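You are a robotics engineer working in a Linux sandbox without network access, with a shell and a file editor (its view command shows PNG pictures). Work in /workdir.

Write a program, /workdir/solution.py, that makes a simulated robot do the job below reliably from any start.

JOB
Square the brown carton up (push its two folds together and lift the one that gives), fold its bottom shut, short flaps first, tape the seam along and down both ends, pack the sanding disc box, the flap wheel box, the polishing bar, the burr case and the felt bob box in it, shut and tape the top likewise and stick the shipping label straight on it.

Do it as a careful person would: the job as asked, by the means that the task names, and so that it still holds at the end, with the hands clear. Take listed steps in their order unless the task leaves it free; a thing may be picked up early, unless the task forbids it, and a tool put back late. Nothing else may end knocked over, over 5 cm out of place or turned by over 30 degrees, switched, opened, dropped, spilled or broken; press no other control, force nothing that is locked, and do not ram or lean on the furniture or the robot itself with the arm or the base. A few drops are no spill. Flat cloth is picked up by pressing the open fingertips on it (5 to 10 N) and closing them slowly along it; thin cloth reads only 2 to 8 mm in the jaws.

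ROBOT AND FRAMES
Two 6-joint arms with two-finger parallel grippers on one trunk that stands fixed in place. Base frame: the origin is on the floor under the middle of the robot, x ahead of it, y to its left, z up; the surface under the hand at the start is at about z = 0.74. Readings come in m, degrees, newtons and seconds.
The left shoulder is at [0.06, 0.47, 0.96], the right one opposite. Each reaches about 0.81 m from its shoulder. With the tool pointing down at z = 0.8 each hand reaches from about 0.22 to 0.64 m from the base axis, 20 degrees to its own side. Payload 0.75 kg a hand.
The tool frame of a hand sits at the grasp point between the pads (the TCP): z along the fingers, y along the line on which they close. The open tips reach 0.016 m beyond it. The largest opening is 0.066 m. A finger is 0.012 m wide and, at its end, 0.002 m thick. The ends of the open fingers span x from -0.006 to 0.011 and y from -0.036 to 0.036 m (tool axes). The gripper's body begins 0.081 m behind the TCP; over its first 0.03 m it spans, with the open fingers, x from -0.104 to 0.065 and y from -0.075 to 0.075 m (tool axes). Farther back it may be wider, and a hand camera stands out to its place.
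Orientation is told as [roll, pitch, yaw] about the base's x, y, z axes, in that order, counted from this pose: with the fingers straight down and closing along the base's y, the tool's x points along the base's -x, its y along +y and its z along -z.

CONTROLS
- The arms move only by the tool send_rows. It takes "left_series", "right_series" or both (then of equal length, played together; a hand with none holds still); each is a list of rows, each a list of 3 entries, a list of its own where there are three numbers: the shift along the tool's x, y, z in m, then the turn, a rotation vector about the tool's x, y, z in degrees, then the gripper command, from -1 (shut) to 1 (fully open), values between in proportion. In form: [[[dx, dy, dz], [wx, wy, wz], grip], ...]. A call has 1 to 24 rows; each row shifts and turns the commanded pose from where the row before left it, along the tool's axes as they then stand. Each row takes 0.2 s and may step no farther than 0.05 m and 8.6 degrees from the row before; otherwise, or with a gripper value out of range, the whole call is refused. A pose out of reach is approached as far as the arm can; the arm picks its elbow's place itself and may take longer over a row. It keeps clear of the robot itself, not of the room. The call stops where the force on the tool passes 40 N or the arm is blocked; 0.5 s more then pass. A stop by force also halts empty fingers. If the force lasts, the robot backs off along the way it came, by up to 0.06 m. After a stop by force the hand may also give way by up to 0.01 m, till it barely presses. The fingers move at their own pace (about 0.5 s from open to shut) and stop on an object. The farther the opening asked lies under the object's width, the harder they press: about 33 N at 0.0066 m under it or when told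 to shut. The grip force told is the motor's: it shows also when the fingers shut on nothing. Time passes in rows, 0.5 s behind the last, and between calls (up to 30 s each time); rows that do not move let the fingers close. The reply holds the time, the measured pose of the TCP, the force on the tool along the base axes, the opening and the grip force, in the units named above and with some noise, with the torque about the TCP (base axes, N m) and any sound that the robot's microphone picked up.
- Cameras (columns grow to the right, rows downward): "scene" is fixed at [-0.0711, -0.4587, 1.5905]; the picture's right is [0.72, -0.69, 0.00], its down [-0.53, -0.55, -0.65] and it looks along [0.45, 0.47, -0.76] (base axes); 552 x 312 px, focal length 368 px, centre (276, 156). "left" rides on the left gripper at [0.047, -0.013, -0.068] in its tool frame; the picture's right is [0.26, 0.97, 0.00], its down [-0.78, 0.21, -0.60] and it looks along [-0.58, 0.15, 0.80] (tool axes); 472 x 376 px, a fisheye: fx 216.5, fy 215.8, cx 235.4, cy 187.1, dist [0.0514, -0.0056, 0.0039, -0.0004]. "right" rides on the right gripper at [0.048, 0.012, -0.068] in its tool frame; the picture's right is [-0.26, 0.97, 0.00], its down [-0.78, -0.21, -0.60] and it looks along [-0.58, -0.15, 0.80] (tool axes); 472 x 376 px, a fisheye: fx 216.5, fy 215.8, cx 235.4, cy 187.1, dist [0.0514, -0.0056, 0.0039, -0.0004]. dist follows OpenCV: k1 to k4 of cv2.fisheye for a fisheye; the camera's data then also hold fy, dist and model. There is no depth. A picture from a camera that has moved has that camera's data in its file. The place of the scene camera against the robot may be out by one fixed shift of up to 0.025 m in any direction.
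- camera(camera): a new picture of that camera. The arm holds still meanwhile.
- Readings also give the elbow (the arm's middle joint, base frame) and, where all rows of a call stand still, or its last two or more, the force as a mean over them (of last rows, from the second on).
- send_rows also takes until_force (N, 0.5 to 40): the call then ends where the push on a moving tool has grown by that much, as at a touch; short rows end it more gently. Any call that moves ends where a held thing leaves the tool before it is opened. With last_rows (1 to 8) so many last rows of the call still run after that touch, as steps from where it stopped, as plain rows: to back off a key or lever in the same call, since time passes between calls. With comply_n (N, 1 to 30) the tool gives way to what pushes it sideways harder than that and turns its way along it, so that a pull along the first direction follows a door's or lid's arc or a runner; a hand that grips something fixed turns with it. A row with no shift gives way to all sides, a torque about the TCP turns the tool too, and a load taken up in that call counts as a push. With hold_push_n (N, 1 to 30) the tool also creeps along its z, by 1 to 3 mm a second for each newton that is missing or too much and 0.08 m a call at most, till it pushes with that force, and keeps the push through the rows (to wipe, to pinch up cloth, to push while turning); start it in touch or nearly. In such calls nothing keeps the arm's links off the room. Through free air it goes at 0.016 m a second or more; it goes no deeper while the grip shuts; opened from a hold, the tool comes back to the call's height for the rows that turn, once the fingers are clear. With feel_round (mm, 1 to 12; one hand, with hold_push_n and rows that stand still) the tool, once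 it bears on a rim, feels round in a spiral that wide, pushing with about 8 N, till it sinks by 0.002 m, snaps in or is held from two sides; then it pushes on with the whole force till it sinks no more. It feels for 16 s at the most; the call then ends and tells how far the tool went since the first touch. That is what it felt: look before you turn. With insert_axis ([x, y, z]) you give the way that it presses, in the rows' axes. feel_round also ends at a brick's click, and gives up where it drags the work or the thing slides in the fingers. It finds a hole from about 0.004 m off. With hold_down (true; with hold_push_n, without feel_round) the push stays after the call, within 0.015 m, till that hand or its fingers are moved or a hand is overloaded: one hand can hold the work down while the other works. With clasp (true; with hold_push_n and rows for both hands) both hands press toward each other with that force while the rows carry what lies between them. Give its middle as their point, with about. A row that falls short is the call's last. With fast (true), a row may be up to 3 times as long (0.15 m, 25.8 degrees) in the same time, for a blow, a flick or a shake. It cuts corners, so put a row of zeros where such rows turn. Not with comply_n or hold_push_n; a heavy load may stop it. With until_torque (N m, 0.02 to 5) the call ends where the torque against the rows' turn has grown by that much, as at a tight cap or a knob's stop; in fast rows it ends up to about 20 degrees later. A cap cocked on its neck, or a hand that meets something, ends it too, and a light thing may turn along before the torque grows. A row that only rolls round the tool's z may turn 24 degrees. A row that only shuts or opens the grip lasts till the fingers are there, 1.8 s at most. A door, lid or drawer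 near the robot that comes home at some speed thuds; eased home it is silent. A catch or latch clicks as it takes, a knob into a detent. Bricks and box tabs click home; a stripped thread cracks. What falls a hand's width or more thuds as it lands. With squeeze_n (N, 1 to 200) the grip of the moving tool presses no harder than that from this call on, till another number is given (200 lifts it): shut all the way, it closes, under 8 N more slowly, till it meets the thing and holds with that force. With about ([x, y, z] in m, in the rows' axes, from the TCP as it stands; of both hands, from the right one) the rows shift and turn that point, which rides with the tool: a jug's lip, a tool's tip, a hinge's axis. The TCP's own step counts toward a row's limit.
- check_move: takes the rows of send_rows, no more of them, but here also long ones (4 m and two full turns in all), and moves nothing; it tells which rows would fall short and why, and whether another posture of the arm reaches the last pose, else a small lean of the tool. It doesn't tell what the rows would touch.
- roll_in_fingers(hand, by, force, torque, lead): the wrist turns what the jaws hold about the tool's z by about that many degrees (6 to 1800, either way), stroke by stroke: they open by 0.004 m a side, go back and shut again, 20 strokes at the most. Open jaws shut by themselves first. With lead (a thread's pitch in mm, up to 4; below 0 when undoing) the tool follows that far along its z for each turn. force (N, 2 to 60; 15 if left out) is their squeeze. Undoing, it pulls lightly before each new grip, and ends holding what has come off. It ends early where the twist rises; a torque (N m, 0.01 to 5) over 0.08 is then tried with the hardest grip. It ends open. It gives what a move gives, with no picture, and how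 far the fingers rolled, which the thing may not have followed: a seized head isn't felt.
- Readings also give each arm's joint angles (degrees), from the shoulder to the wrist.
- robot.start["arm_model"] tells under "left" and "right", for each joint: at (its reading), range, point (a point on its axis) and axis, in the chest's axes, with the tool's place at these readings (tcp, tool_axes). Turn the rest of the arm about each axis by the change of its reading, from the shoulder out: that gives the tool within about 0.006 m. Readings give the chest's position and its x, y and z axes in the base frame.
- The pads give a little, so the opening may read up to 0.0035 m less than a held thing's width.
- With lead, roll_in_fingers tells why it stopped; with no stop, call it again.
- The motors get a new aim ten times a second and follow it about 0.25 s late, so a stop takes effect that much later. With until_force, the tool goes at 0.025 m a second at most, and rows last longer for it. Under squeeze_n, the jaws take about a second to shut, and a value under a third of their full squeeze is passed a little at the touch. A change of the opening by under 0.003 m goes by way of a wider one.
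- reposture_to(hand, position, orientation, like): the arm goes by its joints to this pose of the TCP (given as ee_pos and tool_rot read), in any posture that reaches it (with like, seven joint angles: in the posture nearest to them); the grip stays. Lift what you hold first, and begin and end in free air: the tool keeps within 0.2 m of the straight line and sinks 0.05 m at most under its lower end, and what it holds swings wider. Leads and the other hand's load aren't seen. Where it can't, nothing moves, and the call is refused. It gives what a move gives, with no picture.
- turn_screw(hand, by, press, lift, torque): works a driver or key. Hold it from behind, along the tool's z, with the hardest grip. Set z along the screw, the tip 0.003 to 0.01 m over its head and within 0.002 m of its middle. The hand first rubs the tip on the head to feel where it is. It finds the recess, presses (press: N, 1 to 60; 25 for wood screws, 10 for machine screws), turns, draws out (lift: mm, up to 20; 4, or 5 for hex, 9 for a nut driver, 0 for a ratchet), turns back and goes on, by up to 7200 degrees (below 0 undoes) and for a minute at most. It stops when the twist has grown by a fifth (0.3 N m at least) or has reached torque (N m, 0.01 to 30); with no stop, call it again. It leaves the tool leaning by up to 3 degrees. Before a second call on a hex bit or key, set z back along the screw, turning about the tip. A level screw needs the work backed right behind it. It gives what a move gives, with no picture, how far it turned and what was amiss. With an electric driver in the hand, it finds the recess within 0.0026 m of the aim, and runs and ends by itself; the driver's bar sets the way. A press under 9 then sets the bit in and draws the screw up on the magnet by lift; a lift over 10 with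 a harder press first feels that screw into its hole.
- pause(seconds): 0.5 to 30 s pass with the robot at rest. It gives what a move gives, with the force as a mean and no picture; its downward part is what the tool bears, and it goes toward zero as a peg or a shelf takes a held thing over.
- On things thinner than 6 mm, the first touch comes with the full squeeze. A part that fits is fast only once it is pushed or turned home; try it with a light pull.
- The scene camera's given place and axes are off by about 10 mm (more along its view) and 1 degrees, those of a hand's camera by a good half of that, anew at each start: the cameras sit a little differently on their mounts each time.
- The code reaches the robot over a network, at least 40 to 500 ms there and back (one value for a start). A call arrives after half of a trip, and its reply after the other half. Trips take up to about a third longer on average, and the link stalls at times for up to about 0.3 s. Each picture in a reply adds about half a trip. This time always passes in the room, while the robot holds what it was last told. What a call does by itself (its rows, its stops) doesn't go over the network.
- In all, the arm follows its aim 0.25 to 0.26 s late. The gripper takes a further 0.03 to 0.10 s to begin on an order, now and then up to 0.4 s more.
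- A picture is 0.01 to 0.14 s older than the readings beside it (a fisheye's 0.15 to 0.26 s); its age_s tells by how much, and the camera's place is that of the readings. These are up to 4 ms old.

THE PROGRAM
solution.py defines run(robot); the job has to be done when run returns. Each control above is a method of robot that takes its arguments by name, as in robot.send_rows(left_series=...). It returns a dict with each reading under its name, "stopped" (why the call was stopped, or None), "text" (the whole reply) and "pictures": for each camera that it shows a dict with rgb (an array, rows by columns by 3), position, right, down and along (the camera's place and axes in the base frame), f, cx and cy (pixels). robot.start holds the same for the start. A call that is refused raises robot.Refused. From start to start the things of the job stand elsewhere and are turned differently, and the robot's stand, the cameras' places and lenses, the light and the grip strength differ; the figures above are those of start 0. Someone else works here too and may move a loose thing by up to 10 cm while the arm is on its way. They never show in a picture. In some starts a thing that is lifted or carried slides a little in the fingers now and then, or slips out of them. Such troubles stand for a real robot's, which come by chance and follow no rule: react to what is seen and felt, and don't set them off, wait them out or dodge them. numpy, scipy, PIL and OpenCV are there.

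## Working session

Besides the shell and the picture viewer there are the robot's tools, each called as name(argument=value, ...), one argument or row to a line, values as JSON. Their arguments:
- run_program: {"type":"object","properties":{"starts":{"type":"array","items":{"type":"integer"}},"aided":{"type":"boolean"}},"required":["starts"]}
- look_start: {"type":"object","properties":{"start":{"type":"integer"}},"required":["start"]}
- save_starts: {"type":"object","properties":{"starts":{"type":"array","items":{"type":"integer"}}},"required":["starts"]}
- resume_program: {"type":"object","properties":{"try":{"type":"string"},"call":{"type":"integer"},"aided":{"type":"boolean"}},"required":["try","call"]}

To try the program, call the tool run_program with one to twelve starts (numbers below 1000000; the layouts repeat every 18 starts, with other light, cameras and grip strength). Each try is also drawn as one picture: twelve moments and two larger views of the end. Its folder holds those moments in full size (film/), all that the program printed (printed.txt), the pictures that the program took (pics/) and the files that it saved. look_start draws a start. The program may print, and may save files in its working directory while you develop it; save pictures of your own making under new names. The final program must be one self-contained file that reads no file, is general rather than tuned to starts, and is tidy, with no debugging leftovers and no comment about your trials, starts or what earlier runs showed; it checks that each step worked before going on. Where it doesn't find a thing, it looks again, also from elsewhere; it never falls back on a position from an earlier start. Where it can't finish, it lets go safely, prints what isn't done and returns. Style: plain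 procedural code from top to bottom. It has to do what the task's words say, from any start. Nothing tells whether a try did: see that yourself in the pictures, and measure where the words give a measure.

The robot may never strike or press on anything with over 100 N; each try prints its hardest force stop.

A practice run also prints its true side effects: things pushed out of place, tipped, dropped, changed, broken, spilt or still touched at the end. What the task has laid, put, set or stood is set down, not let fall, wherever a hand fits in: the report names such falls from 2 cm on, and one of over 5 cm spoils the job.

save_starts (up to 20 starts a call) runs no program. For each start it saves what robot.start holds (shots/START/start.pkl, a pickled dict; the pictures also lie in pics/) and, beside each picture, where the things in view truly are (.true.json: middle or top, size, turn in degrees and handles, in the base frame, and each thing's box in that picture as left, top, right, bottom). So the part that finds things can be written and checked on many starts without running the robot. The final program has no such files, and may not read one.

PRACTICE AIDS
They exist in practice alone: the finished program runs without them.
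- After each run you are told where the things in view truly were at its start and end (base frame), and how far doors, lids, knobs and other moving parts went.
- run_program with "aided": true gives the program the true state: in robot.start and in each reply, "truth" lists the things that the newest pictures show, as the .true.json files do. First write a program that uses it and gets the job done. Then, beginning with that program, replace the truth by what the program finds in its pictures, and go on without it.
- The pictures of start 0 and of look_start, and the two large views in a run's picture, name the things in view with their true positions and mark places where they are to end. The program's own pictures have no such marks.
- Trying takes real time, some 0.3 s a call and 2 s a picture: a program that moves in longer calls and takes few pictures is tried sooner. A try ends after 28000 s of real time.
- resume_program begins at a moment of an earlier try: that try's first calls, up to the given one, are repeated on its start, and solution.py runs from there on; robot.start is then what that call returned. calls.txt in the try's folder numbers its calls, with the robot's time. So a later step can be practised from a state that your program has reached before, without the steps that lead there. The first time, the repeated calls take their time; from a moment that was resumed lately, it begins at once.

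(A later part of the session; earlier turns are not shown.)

View /workdir/view/a.png

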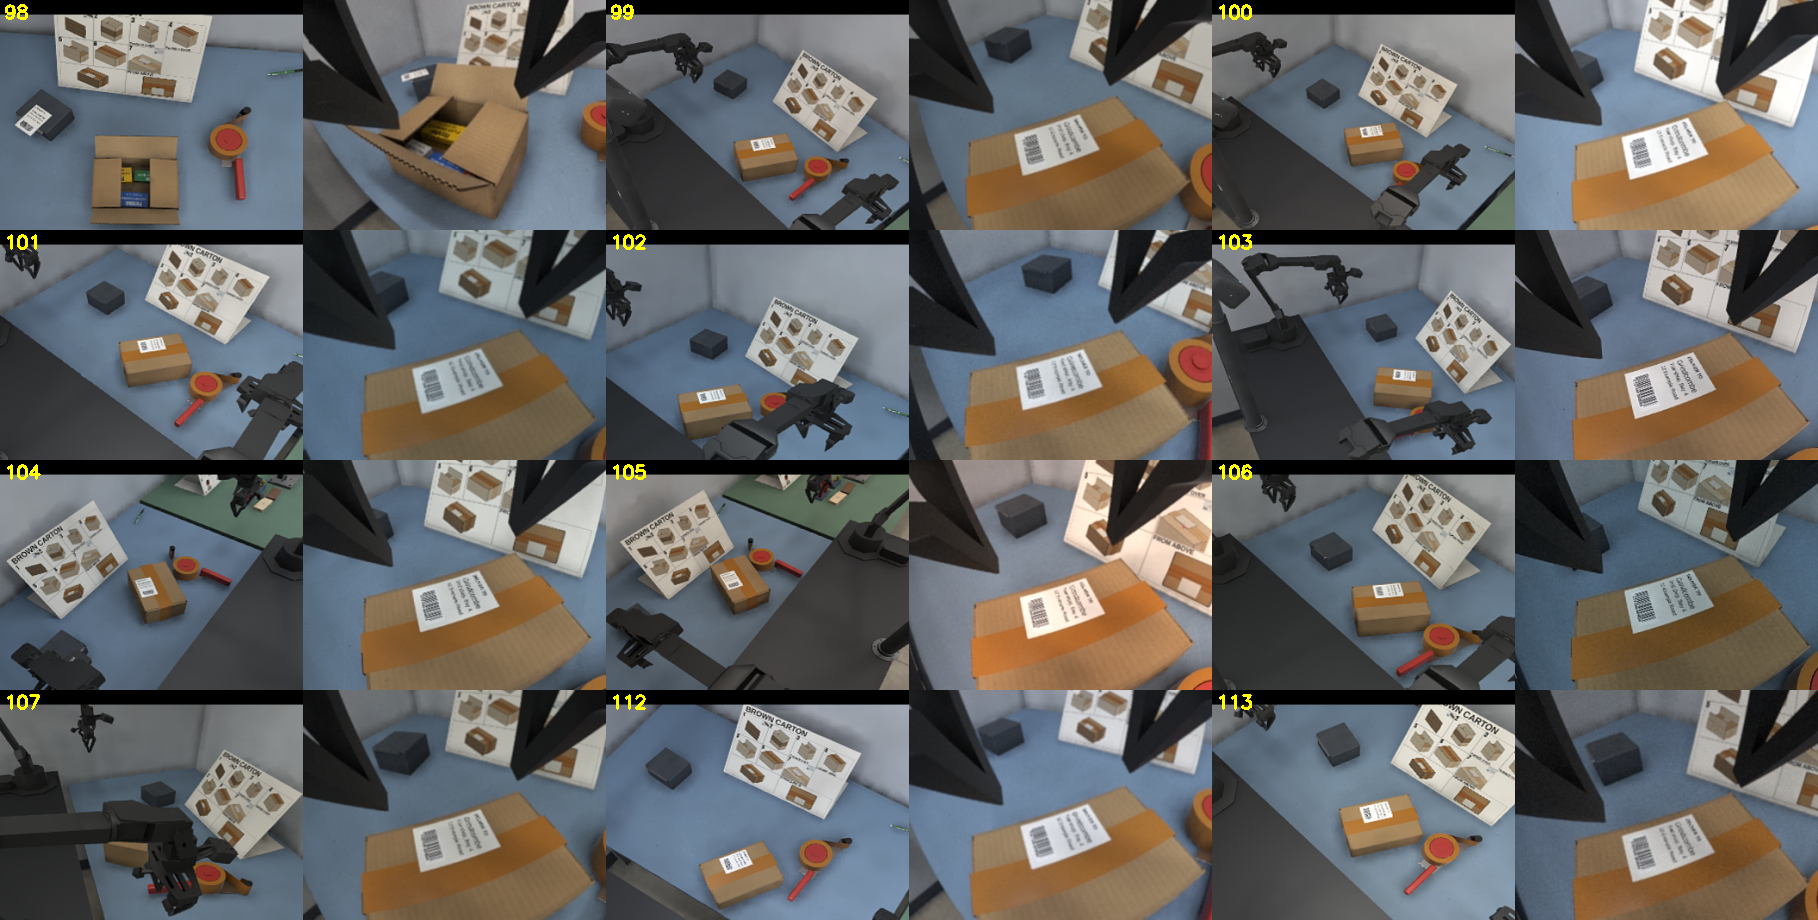

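```bash
cd /workdir && wc -l src/* && cat src/c_survey.py
```

```text
  589 src/a_motion.py
  303 src/b_vision.py
  345 src/c_survey.py
  292 src/d_carton.py
  229 src/e_tape.py
  124 src/f_pack.py
  152 src/g_label.py
 2034 total


# ---------------------------------------------------------------- calibration

ERROR_SPREAD = np.r_[1.5, 0.5, 0.5, 3, 3, 3, [0.005] * 3, [0.007] * 3, [0.5] * 3]    # joints, stand, camera mount


def spot_flat_carton(views):
    proofs = [evidence(CARTON, view, vec(0.42, 0.03, TABLE), 0.4) for view in views]
    x, cost = best_figures(lambda y: -support(flat_slab(y), proofs), vec(0.4, 0.03, -90),
                           vec(0.22, -0.2, -150), vec(0.62, 0.25, -30), 30)
    if cost > -100:
        raise Trouble('the flat carton is not in sight')
    return x


def varied_postures(hand, target, count):
    """Postures, as unlike each other as can be, in which the hand's camera sees the target."""
    Q = S.random.uniform(LOWEST + 8, HIGHEST - 5, (150000, 6))
    Q[:, 0] = (50 + Q[:, 0] * 0.3) * SIDE[hand]
    T = tool_pose(Q, S.base[hand])
    lens = T[:, :3, 3] + T[:, :3, :3] @ S.mount[hand][:3, 3]
    d = np.einsum('nij,ni->nj', T[:, :3, :3], target - lens)
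    ahead, aside = atan(-d[:, 0], d[:, 2]), atan(d[:, 1], norm(d[:, ::2])) + 5 * SIDE[hand]
    Q = Q[(np.abs(norm(d) - 0.32) < 0.1) & (ahead > 0) & (ahead < 45) & (np.abs(aside) < np.where(ahead > 30, 10, 25))
          & (lens[:, 2] > TABLE + 0.55 * norm(d)) & (np.abs(Q[:, 4]) > 15)]
    Q = Q[gaps(*body(hand, Q, OPEN, load_of()), blocks_but()).min(1) > 0.035]
    chosen = [S.q[hand]]
    for _ in range(count):
        chosen.append(Q[np.min([norm((Q - q) * [2, 2, 1, 1, 1, 0.6]) for q in chosen], axis=0).argmax()])
    for k in range(1, count):
        chosen[k:] = sorted(chosen[k:], key=lambda q: np.abs(q - chosen[k - 1]).max())
    return chosen[1:]


def outline_in(view, flat):
    """The flat carton's outline in a view whose own pose is only roughly known."""
    def shape(x):
        return moved(shifted(x[0], x[1], TABLE + x[3]) @ turned(vec(x[4], x[5], 0)) @ placed(0, 0, x[2], -TABLE), FLAT_BLOCKS)

    proofs = [evidence(CARTON, view, vec(flat[0], flat[1], TABLE), 0.3)]
    x, _ = best_figures(lambda y: -support(flat_slab(y), proofs), flat, flat - [0.06, 0.06, 14], flat + [0.06, 0.06, 14], 12)
    x = np.r_[x, ZERO]
    blocks = shape(fit_edges(CARTON, shape, x, x, vec(0.03, 0.03, 6, 0.02, 4, 4), [view], (16, 10, 6, 3, 2, 2)))
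    return match_edges(CARTON, blocks, view, 2) if agreement(CARTON, blocks, [view])[0] > 0.8 else None


def fit_arm_errors(views, flat):
    """Finds the arms' errors for which all views put the flat carton in one place."""
    matches = [match for match in (outline_in(view, flat) for view in views) if match]

    def errors(x):
        for view in views:
            view.pose = eye(view.hand, view.q, x[4:19] if view.hand == 'left' else x[19:])
        return edge_errors(flat_carton(x), matches) + x[3]

    x = guess = np.r_[flat, np.zeros(31)]
    for tolerance in (8, 2, 0.6, 0.6):
        x = improve(errors, x, guess, np.r_[0.05, 0.05, 10, 0.3, ERROR_SPREAD, ERROR_SPREAD], tolerance)
    if (np.abs(errors(x)) < 1.5).mean() < 0.88 or len(matches) < 0.7 * len(views):
        raise Trouble('the views of the flat carton do not agree')
    for hand, found in zip(HANDS, (x[4:19], x[19:])):
        S.q[hand] = S.q[hand] + (found - S.errors[hand])[:6]
        S.errors[hand], S.base[hand] = found, SHOULDER[hand] + found[6:9]
    return x[:3]


def calibrate():
    """Looks at the flat carton in many postures, to learn how the joints misread and how the cameras sit."""
    views = []
    for y in (0.2, 0.45):
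        go_open({hand: shifted(0.34, -y * SIDE[hand], 1.0) @ pointing(0, 90) for hand in HANDS})
        views += [take_view(hand) for hand in HANDS]
    flat = spot_flat_carton(views[:2])
    for hand in HANDS:
        rest(OTHER[hand])
        for q in varied_postures(hand, vec(flat[0], flat[1], TABLE), 11):
            travel({hand: q})
            views.append(take_view(hand))
    believe(changed(FLAT, slice(3), fit_arm_errors(views, flat)))
    return views


# ---------------------------------------------------------------- finding things

def viewpoint(target, azimuth, elevation, distance):
    """The tool pose in which the hand's camera sees the target from there, just clear of the fingers."""
    return shifted(target) @ pointing(azimuth, elevation) @ shifted(0, 0, -distance) @ turned(EY, 14) @ shifted(-0.047, 0, 0.068)


def look(target, hands, elevation, distance, turn=0):
    """Views of the target from about the side of each hand's shoulder, turned round it by that much."""
    goals = {hand: meant(hand) for hand in HANDS if hand not in hands}
    for hand in hands:
        tried = []
        for a, e, d in grid([-30, -15, 0, 15, 30], [-15, 0, 15], [0, 0.06]):
            goals[hand] = viewpoint(target, bearing(hand, target) + turn + a, elevation + e, distance + d)
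            traces = trace([beat(**{name: act(T, OPEN) for name, T in goals.items()})])
            tried.append((strain(traces, blocks_but(), loads=S.load) + 0.02 * norm([a / 20, e / 15, d / 0.06]), goals[hand]))
        goals[hand] = min(tried, key=lambda t: t[0])[1]
    go_open({hand: goals[hand] for hand in hands})
    return [take_view(hand) for hand in hands]


def patches(it, view):
    """Places on the bench where the view shows the thing's colours at about its size."""
    mask = cv2.morphologyEx(np.isin(view.kind, it.colours).astype(np.uint8), cv2.MORPH_CLOSE, np.ones((3, 3)))
    _, _, stats, pixels = cv2.connectedComponentsWithStats(cv2.morphologyEx(mask, cv2.MORPH_OPEN, np.ones((5, 5))))
    places = on_level(view, pixels[1:], it.level)
    areas = stats[1:, 4] * (norm(places - view.pose[:3, 3]) / S.lens[view.hand]['f']) ** 2
    return places[(areas > 0.0008) & (areas < 0.02) & (np.abs(places[:, 0] - 0.5) < 0.33) & (np.abs(places[:, 1] - 0.03) < 0.66)]


def refine(it, pose, views):
    """The thing's pose near the given one, and a score that is 0 where the views do not bear it out."""
    def shape(y):
        return moved(pose @ placed(*y, 0), it.shape)

    x = fit_edges(it, shape, ZERO, ZERO, vec(0.006, 0.006, 5), views, (7, 4, 3, 2))
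    share, length = agreement(it, shape(x), views)
    pose = pose @ placed(*x, 0)
    whole = it.name != GUN.name or any(sample(view.kind, project(view, apply(pose, GRIP_SPOT[None]))) == RED for view in views)
    return pose, length * share ** 6 if whole and share > 0.75 and length > 0.08 else 0


def locate(it, views):
    """The pose in which the thing's shape fits the views, or None."""
    taken = blocks_but(it.name, 'carton', 'unseen', 'wall')
    seen = [(place, view) for view in views for place in patches(it, view) if gaps(place[None], 0, taken).min() > 0.005]
    fits = [(None, 0)]
    while seen and len(fits) <= 5:
        group = max(([(p, view) for p, view in seen if norm(p - place) < 0.04] for place, _ in seen), key=len)
        place = np.median([p for p, _ in group], axis=0)
        seen = [(p, view) for p, view in seen if norm(p - place) >= 0.04]
        near = sorted((view for _, view in group), key=lambda view: norm(view.pose[:3, 3] - place))[:5]
        proofs = [evidence(it, view, place, norm(corners_of(it.shape)).max() + 0.03) for view in near]
        guess, span = np.r_[place[:2], 0], vec(0.035, 0.035, it.turns / 2)
        x, _ = best_figures(lambda y: -support(moved(placed(*y, it.level) @ it.lying, it.shape), proofs),
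                            guess, guess - span, guess + span, 20)
        fits.append(refine(it, placed(*x, it.level) @ it.lying, near))
    pose, score = max(fits, key=lambda fit: fit[1])
    return locate(UPTURNED_GUN, views) if not score and it is GUN and S.gun_out else pose


def note_place(it, pose):
    S.pose[it.name], S.blocks[it.name] = pose, moved(pose, it.hull)


def search_for(it):
    """Looks all over the bench."""
    for x, y, _ in grid([0.36, 0.56], [-0.42, 0.45, 0.2, -0.2], [0]):
        hand = 'left' if y > 0 else 'right'
        rest(OTHER[hand])
        pose = locate(it, look(vec(x, y, TABLE), [hand], 65, 0.32))
        if pose is not None:
            return note_place(it, pose)
    raise Trouble('the %s is not to be found' % it.name)


def review(views):
    """Notes loose things that the views show to have been moved, and tells whether there are any."""
    changes = 0
    for it in ITEMS + [GUN]:
        if it.name in S.blocks and not refine(it, S.pose[it.name], views)[1]:
            pose = locate(it, views)
            if pose is not None and 0.025 < norm((pose - S.pose[it.name])[:3, 3]) < 0.13:
                note_place(it, pose)
                changes += 1
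    return changes > 0


def find(it, hand):
    """Takes a close look at a thing where it was last seen, and searches for it if it is gone."""
    for turn in (0, 25, -25, 0, 25):
        place = S.pose[it.name][:3, 3]
        target = apply(S.pose[it.name], -0.04 * EX) if it is GUN else place
        pose = locate(it, look(target, [hand], 70, 0.3 if it is GUN else 0.22, turn))
        if pose is not None:
            note_place(it, pose)
            if norm(pose[:3, 3] - place) < 0.03:
                return pose
        elif turn > 0:
            search_for(it)
    raise Trouble('the %s is not to be made out' % it.name)


def is_in_place(it, view):
    """Whether the view shows the thing, and little of the background, where it was last seen."""
    origin, directions, votes = evidence(it, view, S.pose[it.name][:3, 3], 0.2, 6000)
    votes = votes[np.isfinite(depths(moved(S.pose[it.name], it.shape), origin, directions))]
    return votes.sum() > 0.4 * len(votes)


def reach_for(it, hand, planner):
    """Brings the open fingers round a thing and returns the plan for it. It looks on the way, as the thing may be moved."""
    for looks in range(3):
        go_to_start(planner().reaching)
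        pose, score = refine(it, S.pose[it.name], [take_view(hand)])
        if score:
            note_place(it, pose)
        if score or looks:
            plan = planner()
            carry_out(plan.reaching[:2], plan.reaching[2:] + plan.lifting)
            if is_in_place(it, take_view(hand)):
                perform(plan.reaching[2:])
                return plan
            perform(plan.reaching[:1])
        find(it, hand)
    raise Trouble('the %s does not stay where it was seen' % it.name)


def map_bench(views):
    """Finds the bench's near edge, the wall at its left end and the foot of the leaflet that stands at the back."""
    def votes(xs, ys):
        kinds = np.array([sample(view.kind, project(view, grid(xs, ys, [TABLE]))) for view in views]).reshape(-1, len(xs), len(ys))
        return (kinds == BENCH).sum(0), np.isin(kinds, [GREY, WHITE]).sum(0)

    ys = np.arange(0.57, 0.8, 0.005)
    bench, pale = votes(np.arange(0.33, 0.7, 0.02), ys)
    S.blocks['wall'] = [wall_at(ys[np.argmax((bench - 2 * pale).sum(0).cumsum())] - 0.003)]
    xs, ys = np.arange(0.12, 0.95, 0.005), np.arange(-0.35, 0.45, 0.02)
    bench, pale = votes(xs, ys)
    S.edge = xs[np.argmax((bench > pale + 1).mean(1) > 0.15)]
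    covered = ndimage.binary_opening((pale > 8 * bench) & (xs > S.edge + 0.2)[:, None], np.ones((20, 10)))
    feet = vec(*[(xs[column.argmax()], y) for column, y in zip(covered.T, ys) if column.any()])
    if len(feet):
        slope = np.median(feet[6:, 0] - feet[:-6, 0]) / 0.12
        foot = placed(*np.median(feet, axis=0), -atan(slope, 1))
        S.blocks['leaflet'] = [(foot @ turned(EY, 26) @ shifted(0.05, 0, 0.15), vec(0.06, 0.23 + abs(np.ptp(feet[:, 1]) / 2 - 0.2), 0.16))]


def mask_fingers(hand, views):
    """What is dark in most of a camera's views is its own open fingers."""
    views = [view for view in views if view.hand == hand]
    S.fingers[hand] = ndimage.binary_dilation(np.mean([view.kind == DARK for view in views], axis=0) > 0.7, iterations=4)
    for view in views:
        view.kind[S.fingers[hand]] = HIDDEN


def survey():
    """Calibrates both arms and finds everything on the bench."""
    for hand in HANDS:
        set_up_camera(hand)
        reposture(hand, S.q[hand])
    views = insist(calibrate)
    for hand in HANDS:
        mask_fingers(hand, views)
    map_bench(views)
    for it in [GUN, LABEL] + ITEMS:
        pose = locate(it, views)
        if pose is None:
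            search_for(it)
        else:
            note_place(it, pose)
    del S.blocks['unseen']


def believe(*boxes):
    """The carton stands in one of these ways, most likely in the first."""
    S.box, S.boxes = boxes[0], np.unique(boxes, axis=0)
    S.blocks['carton'] = [carton_hull(box) for box in S.boxes]


def work(script, outcome, later=()):
    """Carries out a script that should leave the carton like outcome."""
    try:
        carry_out(script, later)
    finally:
        believe(outcome, S.box, changed(S.box, slice(3), outcome[:3]))


def fit_carton(guess, views, proofs, doubt):
    """The carton's figures near the guess that suit the views best, and how well they do."""
    def lack(box):
        return 0.05 * np.abs(box - guess)[SHEAR:].sum() - support(carton_blocks(box), proofs)

    x, taped = guess, guess[LOWER].mean() > 45
    span = vec(*doubt * vec(0.11, 0.11, 30), 45 if guess[ROLL] and not taped else 12, *np.zeros(9))
    for share in (1, 0.2):
        x, _ = best_figures(lack, x, x - share * span, np.minimum(x + share * span, changed(x + 99, SHEAR, 88.5)), 12 * doubt)
        for k in () if guess[ROLL] else (6, 7, 4, 5):
            x = min((changed(x, k, angle) for angle in [guess[k], *range(-60, 91, 6)]), key=lack)
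    flaps = 0.1 if x[SHEAR] > 80 else 1
    spread = vec(0.01, 0.01, 4, 4 * flaps, *[6 * flaps] * 4, *[0 if taped else 2 * flaps] * 4, 0)
    x = fit_edges(CARTON, carton_blocks, x, x, spread, views, (8, 5, 3, 2))
    return x, -lack(x)


def see_carton():
    """Finds out how the carton stands now."""
    for turn, elevation, doubt, enough in ((0, 42, 1, 0.85), (25, 55, 1, 0.8), (-25, 55, 2, 0.75), (10, 65, 2, 0.7)):
        centre = level_frame(S.box)[:3, 3]
        views = S.views = look(centre, HANDS, elevation, 0.34, turn)
        review(views)
        proofs = [evidence(CARTON, view, centre, 0.2 + 0.1 * doubt, 4000) for view in views]
        box, _ = max((fit_carton(guess, views, proofs, doubt) for guess in S.boxes), key=lambda fit: fit[1])
        share, length = agreement(CARTON, carton_blocks(box), views)
        if share > enough and length > 0.4:
            return believe(box)
        if share > 0.5:
            believe(box, *S.boxes)
    raise Trouble('the carton is not to be made out')


# ---------------------------------------------------------------- trying again

def back_off():
    """Takes the hands off whatever they touch."""
    wait(1.5)
    for hand in HANDS:
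        if has_lost_load(hand):
            let_go(hand, 0)
        room = gaps(*body(hand, S.q[hand][None], S.opening[hand], S.load[hand]), blocks_but() + [BENCH_TOP]).min()
        for rise, back in ((0.07, 0.03), (0.03, 0.04), (0.02, 0)) if room < 0.025 else ():
            T = shifted(0, 0, rise) @ meant(hand) @ shifted(0, 0, -back)
            try:
                perform([beat(0.006, **{hand: act(between(meant(hand), T, [0.2])[0], S.opening[hand])}),
                         beat(0.015, **{hand: act(T, S.opening[hand])})])
                break
            except Trouble:
                continue
        reposture(hand, S.q[hand])


def insist(action, *arguments, tries=3):
    for left in reversed(range(tries)):
        try:
            return action(*arguments)
        except Trouble:
            back_off()
            if not left:
                raise


def work_until(done, action, *arguments, tries=3):
    """Works on the carton and looks at it, until it is as it should be."""
    for _ in range(tries):
        try:
            action(*arguments)
        except Trouble:
            back_off()
        see_carton()
        if done():
            return
    raise Trouble('the carton does not take the shape that it should')
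```

```bash
cd /workdir && cat src/d_carton.py
```

```text
# ---------------------------------------------------------------- squaring up

def carton_points(box):
    """Points along the edges of the walls and flaps, in the carton's upright frame."""
    spots = grid([-1, -0.5, 0, 0.5, 1], [1], [-1, 1])
    return apply(inverse(level_frame(box)), np.vstack([apply(T, spots * half) for T, half in carton_blocks(box)]))


def crowding(points, blocks, least=0.004):
    return tightness((gaps(points[None], 0, blocks)[0] - least) / 0.012)


def squaring(opened, style, floors=(0, 0)):
    """Raises the right fold against the left hand, then bends the tube well past square so that it stays open.

    The frame lies on the table under the left fold; opened is the angle that the short walls have at the start.
    A fold gives only if it is pushed right on its crease, so the fingertips first feel for the table: floors.
    """
    def left(x, z, tilt, push=ZERO):
        return touch(vec(x, 0, floors[0] + z), pointing(skew, 90 - tilt, left_roll), 0, push)

    def right(angle, x=0.0, z=0.0, tilt=15, push=ZERO, finger=1):
        fold = 2 * vec(HALF_LENGTH + HALF_WIDTH * cos(angle), 0, HALF_WIDTH * sin(angle)) + [-0.006, 0, floors[1] + 0.004]
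        axes = turned(EX, 15 * (finger < 0)) @ pointing(180, 90 - tilt, right_roll)
        return touch(fold + [x, 0, z], axes, OPEN, push, y=-finger * sin(right_roll) * OPEN / 2)

    def tilt(angle):
        return np.interp(angle, [60, 65, 85, 98], [first_tilt, first_tilt + 3, 46, 50])

    def squeeze(angle, step, rows=1):
        force = np.interp(angle, [7, 12, 25, 40, 60], [16, 14, 8, 4, 2]) * EX
        return beat(step, rows, left=left(-0.006, 0, tilt(angle), force - 2 * UP), right=right(angle, push=-force))

    first_tilt, skew, left_roll, right_roll = *style[:2], *np.copysign(90, style[2:])
    room, low = max(0, 0.11 * cos(opened) - 0.01), -0.0102 * (opened < 4)
    feeling = [beat(step, left=left(-0.006, z, tilt(opened), -force * UP), right=right(opened, 0.014, low + z, push=-force * UP))
               for z, step, force in ((0.09, 0, 0), (0.013, 0.015, 0), (0, 0.003, 2))]
    lifting = [beat(0.003, left=left(-0.006, 0, tilt(opened)), right=right(opened, 0.011)),
               beat(0.003, right=right(opened)), squeeze(opened, 0.004, 4),
               *(squeeze(angle, 0.002 + angle / 5000) for angle in (7, 12, 25) if angle > opened)]
    bending = [*(squeeze(angle, 0.01) for angle in (40, 50, 60) if angle > opened),
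               beat(0.003, left=left(-0.006, 0.008, tilt(opened) + 2, 2 * EX)),
               *(beat(0.012, left=left(room - 0.006, 0.01, tilt(angle), 2 * EX), right=right(angle, room, z, push=-2 * EX))
                 for angle, z in ((65, -0.003), (85, -0.007), (98, -0.012)) if angle > opened),
               beat(0.003, right=right(98, room, -0.018, 10, -2 * EX)),
               beat(left=left(room - 0.05, 0.06, 46)), beat(left=left(room - 0.18, 0.17, 36)),
               *(beat(0.008, right=right(angle, room - 0.065, 0.001, 0, -force * UP, -1))
                 for angle, force in ((110, 5), (120, 5), (130, 6), (136, 8)))]
    leaving = [beat(0.01, right=right(angle, room - 0.06, z, 0, finger=-1))
               for angle, z in ((130, 0.004), (115, 0.006), (100, 0.011), (90, 0.036))]
    return feeling, lifting, bending, leaving


def dragging(start, goal, style):
    """Two fingertips press on the flat carton and draw it along."""
    def finger(side, share, z, force):
        hand = HANDS[side > 0]
        along, across, elevation = style[3:] if side > 0 else style[:3]
        point = apply(placed(*(start + (goal - start) * share)), vec(side * along, across, z + 0.001 * side))
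        return touch(point, pointing(bearing(hand, point), elevation), 0, -force * UP, x=0.0085)

    return [both(finger, 0, 0.08, 0), both(finger, 0, 0.025, 0, step=0.015), both(finger, 0, 0.011, 0, step=0.004),
            both(finger, 0, 0.009, 6, rows=2), both(finger, 0.5, 0.009, 6, step=0.006), both(finger, 1, 0.009, 6, step=0.006),
            both(finger, 1, 0.02, 0, step=0.005), both(finger, 1, 0.08, 0)]


def open_carton():
    """Squares the carton up, or first draws it to where both folds can be got at."""
    box, blocks, opened = S.box, blocks_but('carton'), 90 - S.box[SHEAR]
    swept = grid(np.linspace(-0.185, 0.185, 15), np.linspace(-0.124, 0.124, 11), [0.025])

    def fold_frame(x):
        return placed(*x[:3]) @ shifted(-HALF_LENGTH - HALF_WIDTH * cos(opened), x[3], 0)

    def cost(x):
        passed = np.vstack([apply(placed(*place), swept) for place in np.linspace(box[:3], x[:3], 4)[1:]])
        return (strain(trace(sum(squaring(opened, x[4:])[:3], [])), blocks, fold_frame(x))
                + crowding(passed, blocks, 0) + tightness(vec(x[0] - S.edge - 0.06) / 0.02)
                + norm((x - plain) * [4, 4, 0.01, 5, 0.01, 0.01, 0, 0]))

    def scripts(floors=(0, 0)):
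        return [set_at(fold_frame(here), part) for part in squaring(opened, here[4:], floors)]

    def span():
        return norm((measured('right') - measured('left'))[:2, 3])

    plain, lowest, highest = np.r_[box[:3], 0, 33, 0, 1, 1], [-0.038, 27, -30, -1, -1], [0.038, 35, 30, 1, 1]
    here, here_cost = best_figures(cost, plain, [*box[:3], *lowest], [*box[:3], *highest], 15)
    if opened < 8 and here_cost > 2.5 + 4 * S.drags:
        there, there_cost = good_figures(cost, here, [0.3, -0.08, -120, *lowest], [0.56, 0.16, -60, *highest], (1.5, 2, 2.5, 3))
        if there_cost < here_cost - 0.5:
            style, _ = best_figures(lambda y: strain(trace(dragging(box[:3], there[:3], y)), blocks) + norm(y[1::3]) * 8,
                                    [0.1, 0, 80] * 2, [0.07, -0.03, 65] * 2, [0.14, 0.03, 85] * 2, 6)
            S.drags += 1
            return work(dragging(box[:3], there[:3], style), changed(box, slice(3), there[:3]))
    go_to_start(sum(scripts(), []))
    if review([take_view(hand) for hand in HANDS]):
        return
    middle = apply(placed(*box[:3]), 0.025 * cos(opened) * EX)
    work(scripts()[0], changed(box, [0, 1, SHEAR], [middle[0], middle[1], 0]), sum(scripts()[1:], []))
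    felt = lag_of('left')[2] + 0.0005, lag_of('right')[2] - 0.0015
    _, lifting, bending, leaving = scripts(np.clip(felt, [0, -0.003], 0.003))
    perform(lifting[:1])
    learn_lag(['right'], 1)
    perform(lifting[1:3])
    before = span()
    perform(lifting[2:])
    if opened < 8 and before - span() < 0.009:
        perform(lifting[::-1])
        raise Trouble('the folds do not give')
    perform(bending)
    wait(20 if opened < 60 else 10)
    perform(leaving)


# ---------------------------------------------------------------- turning and shifting the carton

def tipped(box):
    """The carton after a quarter turn that takes its top away from the robot."""
    upper, lower = (np.full(4, 90.0 * (box[end].mean() > 45)) for end in (UPPER, LOWER))
    return np.r_[box[:3], 0, upper, lower, 0] if box[ROLL] else np.r_[box[:3], 0, lower, upper, 90]


def carton_way(box, goal):
    """The poses through which the carton's upright frame is taken to the goal: first along the bench, then over."""
    before, after = (level_frame(b)[2, 3] - TABLE for b in (box, goal))
    way = [placed(*(box + (goal - box) * t)[:3], TABLE + before) for t in np.linspace(0, 1, 2 + int(abs(goal[2] - box[2]) / 10))]
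    return way + [placed(*goal[:3], TABLE + before * cos(tip) + after * sin(tip)) @ turned(EX, -tip)
                  for tip in range(15, 91, 15) if box[ROLL] != goal[ROLL]]


def clasping(way, lift, force, opening, style):
    """Both hands press on the end walls and take the carton along its way.

    The carton can swing between the fingertips, so they press on it above the middle of the side that is to be up.
    They slip if they meet the wall more than some 40 degrees (the cone) from square on.
    """
    up = way[-1][2, :3]

    def hand(side, T, rise, gap, push):
        cone, lean = style[2:4] if side > 0 else style[:2]
        axes = turned(EX, atan(-up[1], up[2]) / 2 - lean) @ pointing(90 + 90 * side, cone)
        pose = touch(side * (HALF_LENGTH + BOARD + gap) * EX + style[4] * up, axes, x=-0.0035).pose
        return act(shifted(0, 0, rise) @ T @ pose, opening, -side * push * T[:3, 0])

    return [both(hand, way[0], 0.07, 0.028, 0), both(hand, way[0], 0, 0.014, 0, step=0.018), both(hand, way[0], 0, 0, 0, step=0.004),
            both(hand, way[0], 0, -0.002, force, rows=3), *(both(hand, T, lift, -0.002, force, step=0.01, rows=2) for T in way),
            both(hand, way[-1], -0.001, -0.002, force, step=0.003), both(hand, way[-1], 0, 0.008, 0, step=0.003),
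            both(hand, way[-1], 0.07, 0.028, 0, step=0.018)]


def job(*scripts, **loads):
    """A piece of work on the carton: for a place of the carton, it gives the strain of each of the ways to do it."""
    ways = [trace(script) for script in scripts]
    return lambda station: [strain(traces, blocks_but('carton'), station, loads) for traces in ways]


def move_carton(goal, jobs):
    """Brings the carton, shaped like goal, to the place that suits the next jobs best."""
    box, blocks, points, walls = S.box, blocks_but('carton'), carton_points(S.box), carton_blocks(S.box)
    if box[ROLL] == goal[ROLL]:
        manner, heights = (0.002, 7, 0.05) if S.packed else (0.008, 5, 0.05), (0.004, 0.028)
    elif goal[ROLL]:
        manner, heights = (0.012, 7, 0.012), (0.035, 0.055)
    else:
        manner, heights = (0.012, 5, 0.012), (0.025, 0.029)

    def cost(x):
        way = carton_way(box, changed(goal, slice(3), x[:3]))
        script = clasping(way, *manner, x[3:])
        hands = np.vstack([apply(a.pose, HAND_BODY) for a in script[2].acts.values()])
        return (strain(trace(script), blocks) + crowding(hands, walls, 0)
                + crowding(np.vstack([apply(T, points) for T in way[1:]]), blocks) + tightness(vec(x[0] - S.edge - 0.055) / 0.03)
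                + sum(min(task(placed(*x[:3], way[-1][2, 3]))) for task in jobs) + np.maximum(x[[3, 5]] - 41, 0).sum() / 4)

    x, least = good_figures(cost, [*box[:3], 40, 0, 40, 0, 0], [0.31, -0.1, -110, 30, -40, 30, -40, heights[0]],
                            [0.52, 0.14, -12, 65, 30, 65, 30, heights[1]], (3, 5, UNFIT, UNFIT))
    if least > 3 * UNFIT:
        raise Trouble('there is no place for the carton at which the work can go on')
    goal = changed(goal, [0, 1, 2, SHEAR], [*x[:3], 0])
    work(clasping(carton_way(box, goal), *manner, x[3:]), goal)


def tip_carton(*jobs):
    goal = tipped(S.box)
    work_until(lambda: S.box[ROLL] == goal[ROLL], move_carton, goal, jobs)


def shift_carton(*jobs):
    def worst():
        return max(min(task(level_frame(S.box))) for task in jobs)

    standards = iter([UNFIT, 2 * UNFIT, 2 * UNFIT])
    if worst() > 3:
        work_until(lambda: worst() < next(standards), lambda: move_carton(S.box, jobs))


# ---------------------------------------------------------------- flaps

def on_flap(wall, angle, radius, off=0.003):
    """A spot on an upper flap, off outside its inner face, and the direction that folds the flap in."""
    T = wall_frames(0)[wall] @ shifted(0, 0, SHORT_HINGE if wall < 2 else LONG_HINGE) @ turned(EX, angle)
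    return apply(T, vec(0, off, radius)), -T[:3, 1]


def short_folding():
    """Both short flaps are bent far in, as they spring back."""
    def hand(side, angle, elevation, radius, force):
        spot, inward = on_flap(int(side < 0), angle, radius)
        return touch(spot, pointing(90 + 90 * side, elevation), 0.045, force * inward, x=-0.0035 if angle < elevation else 0.0085)

    stages = [(0, 30, 0.046, 0), (20, 33, 0.046, 3), (45, 35, 0.04, 4), (70, 35, 0.038, 4), (90, 38, 0.034, 5),
              (105, 46, 0.03, 6), (118, 52, 0.028, 7), (131, 53, 0.028, 8)]
    return ([both(hand, -40, 30, 0.07, 0), both(hand, -20, 30, 0.046, 0, step=0.01), *(both(hand, *s, step=0.004) for s in stages)],
            [both(hand, 90, 50, 0.032, 0, step=0.005), both(hand, 45, 45, 0.05, 0, step=0.01), both(hand, -30, 40, 0.1, 0)])


def spreading():
    """Both long flaps are bent outward, to let the hands in."""
    def hand(side, angle, radius, force):
        spot, inward = on_flap(2 + (side > 0), angle, radius, -0.003)
        return touch(spot, turned(EX, side * (angle + 20) * 0.3) @ pointing(90 + 90 * side, 60), 0, -force * inward, x=0.0085)

    return ([both(hand, 8, 0.11, 0), both(hand, 15, 0.058, 0, step=0.012),
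             *(both(hand, angle, 0.058, 4, step=0.005) for angle in (-10, -30, -55, -78))],
            [both(hand, angle, radius, 0, step=0.012) for angle, radius in ((-50, 0.058), (-20, 0.06), (-5, 0.12))])


def long_folding(lean, skew, near_done=False, far_done=False):
    """The left fingers spread between the short flaps and take them down, while the right hand folds the near long flap.

    The right hand then straddles the carton's edge, so that the carton cannot slide when the left folds the far one.
    """
    def wedge(x, z, opening=0.04):
        return touch(vec(x, 0.027, z), pointing(90, 90), opening)

    def near(angle, force=0, off=ZERO):
        spot, inward = on_flap(3, angle, max(0.046, 0.054 - angle / 4000))
        return touch(spot + off, pointing(90, 48, -90) @ turned(EY, lean), OPEN, force * inward, y=-0.034)

    def far(angle, force=0, off=ZERO):
        spot, inward = on_flap(2, angle, 0.056)
        return touch(spot + off, turned(EX, -10) @ pointing(skew, 25 + angle / 6), 0, force * inward, x=0.0085)

    beside = near(0, 0, vec(0, -0.065, -0.01))
    wedging = [beat(left=wedge(-0.14, 0.1), right=beside), beat(0.02, left=wedge(0, 0.075)), beat(0.006, left=wedge(0, 0.048)),
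               beat(rows=5, left=wedge(0, 0.048, 0.061)), beat(0.004, left=wedge(0, 0.034, 0.061))]
    leaving = [beat(rows=3, left=wedge(0, 0.034)), beat(0.012, left=wedge(0, 0.08)), beat(left=wedge(-0.13, 0.12))]
    nearer = [*(beat(0.005, right=near(angle, 4)) for angle in (0, 20, 45, 70, 90)), beat(rows=2, right=near(90, 10))]
    farther = [beat(left=far(0, 0, vec(-0.05, 0.06, 0.05))), beat(0.02, left=far(0, 0, vec(0, 0.06, -0.012))),
               *(beat(0.005, left=far(angle, 4)) for angle in (0, 20, 45, 70, 90)), beat(rows=2, left=far(90, 8))]
    if near_done or far_done:
        folding = [beat(right=beside, **farther[0].acts), farther[1], *(nearer + farther[2:] if near_done else farther[2:] + nearer)]
    else:
        folding = wedging + nearer + leaving + farther
    return folding, [beat(0.008, left=far(60), right=near(60)),
                     beat(0.02, left=far(30, 0, vec(0, 0.03, 0.04)), right=near(30, 0, vec(0, -0.04, 0.04)))]


SHORT_FOLDING, SPREADING = [short_folding()], [spreading()]


def long_foldings(*done):
    return [long_folding(0, 0, *done), long_folding(-25, 15, *done)]


def folding_job(ways):
    return job(*(folding for folding, _ in ways))


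def bend(ways, seconds, flaps, angle):
    """Plays the easiest of some folding scripts on the carton and holds its end, so that the creases set."""
    shift_carton(folding_job(ways))
    scripts = ways[np.argmin(folding_job(ways)(level_frame(S.box)))]
    folding, leaving = (set_at(level_frame(S.box), script) for script in scripts)
    work(folding, changed(S.box, flaps, angle), leaving)
    wait(seconds)
    perform(leaving)


def fold_short_flaps():
    work_until(lambda: S.box[SHORT].min() > 55, bend, SHORT_FOLDING, 12, SHORT, 81)


def spread_long_flaps():
    work_until(lambda: S.box[LONG].max() < -22, bend, SPREADING, 0.5, LONG, -37)


def fold_long_flaps():
    work_until(lambda: S.box[LONG].min() > 42, lambda: bend(long_foldings(*S.box[LONG][::-1] > 30), 12, LONG, 55))
```

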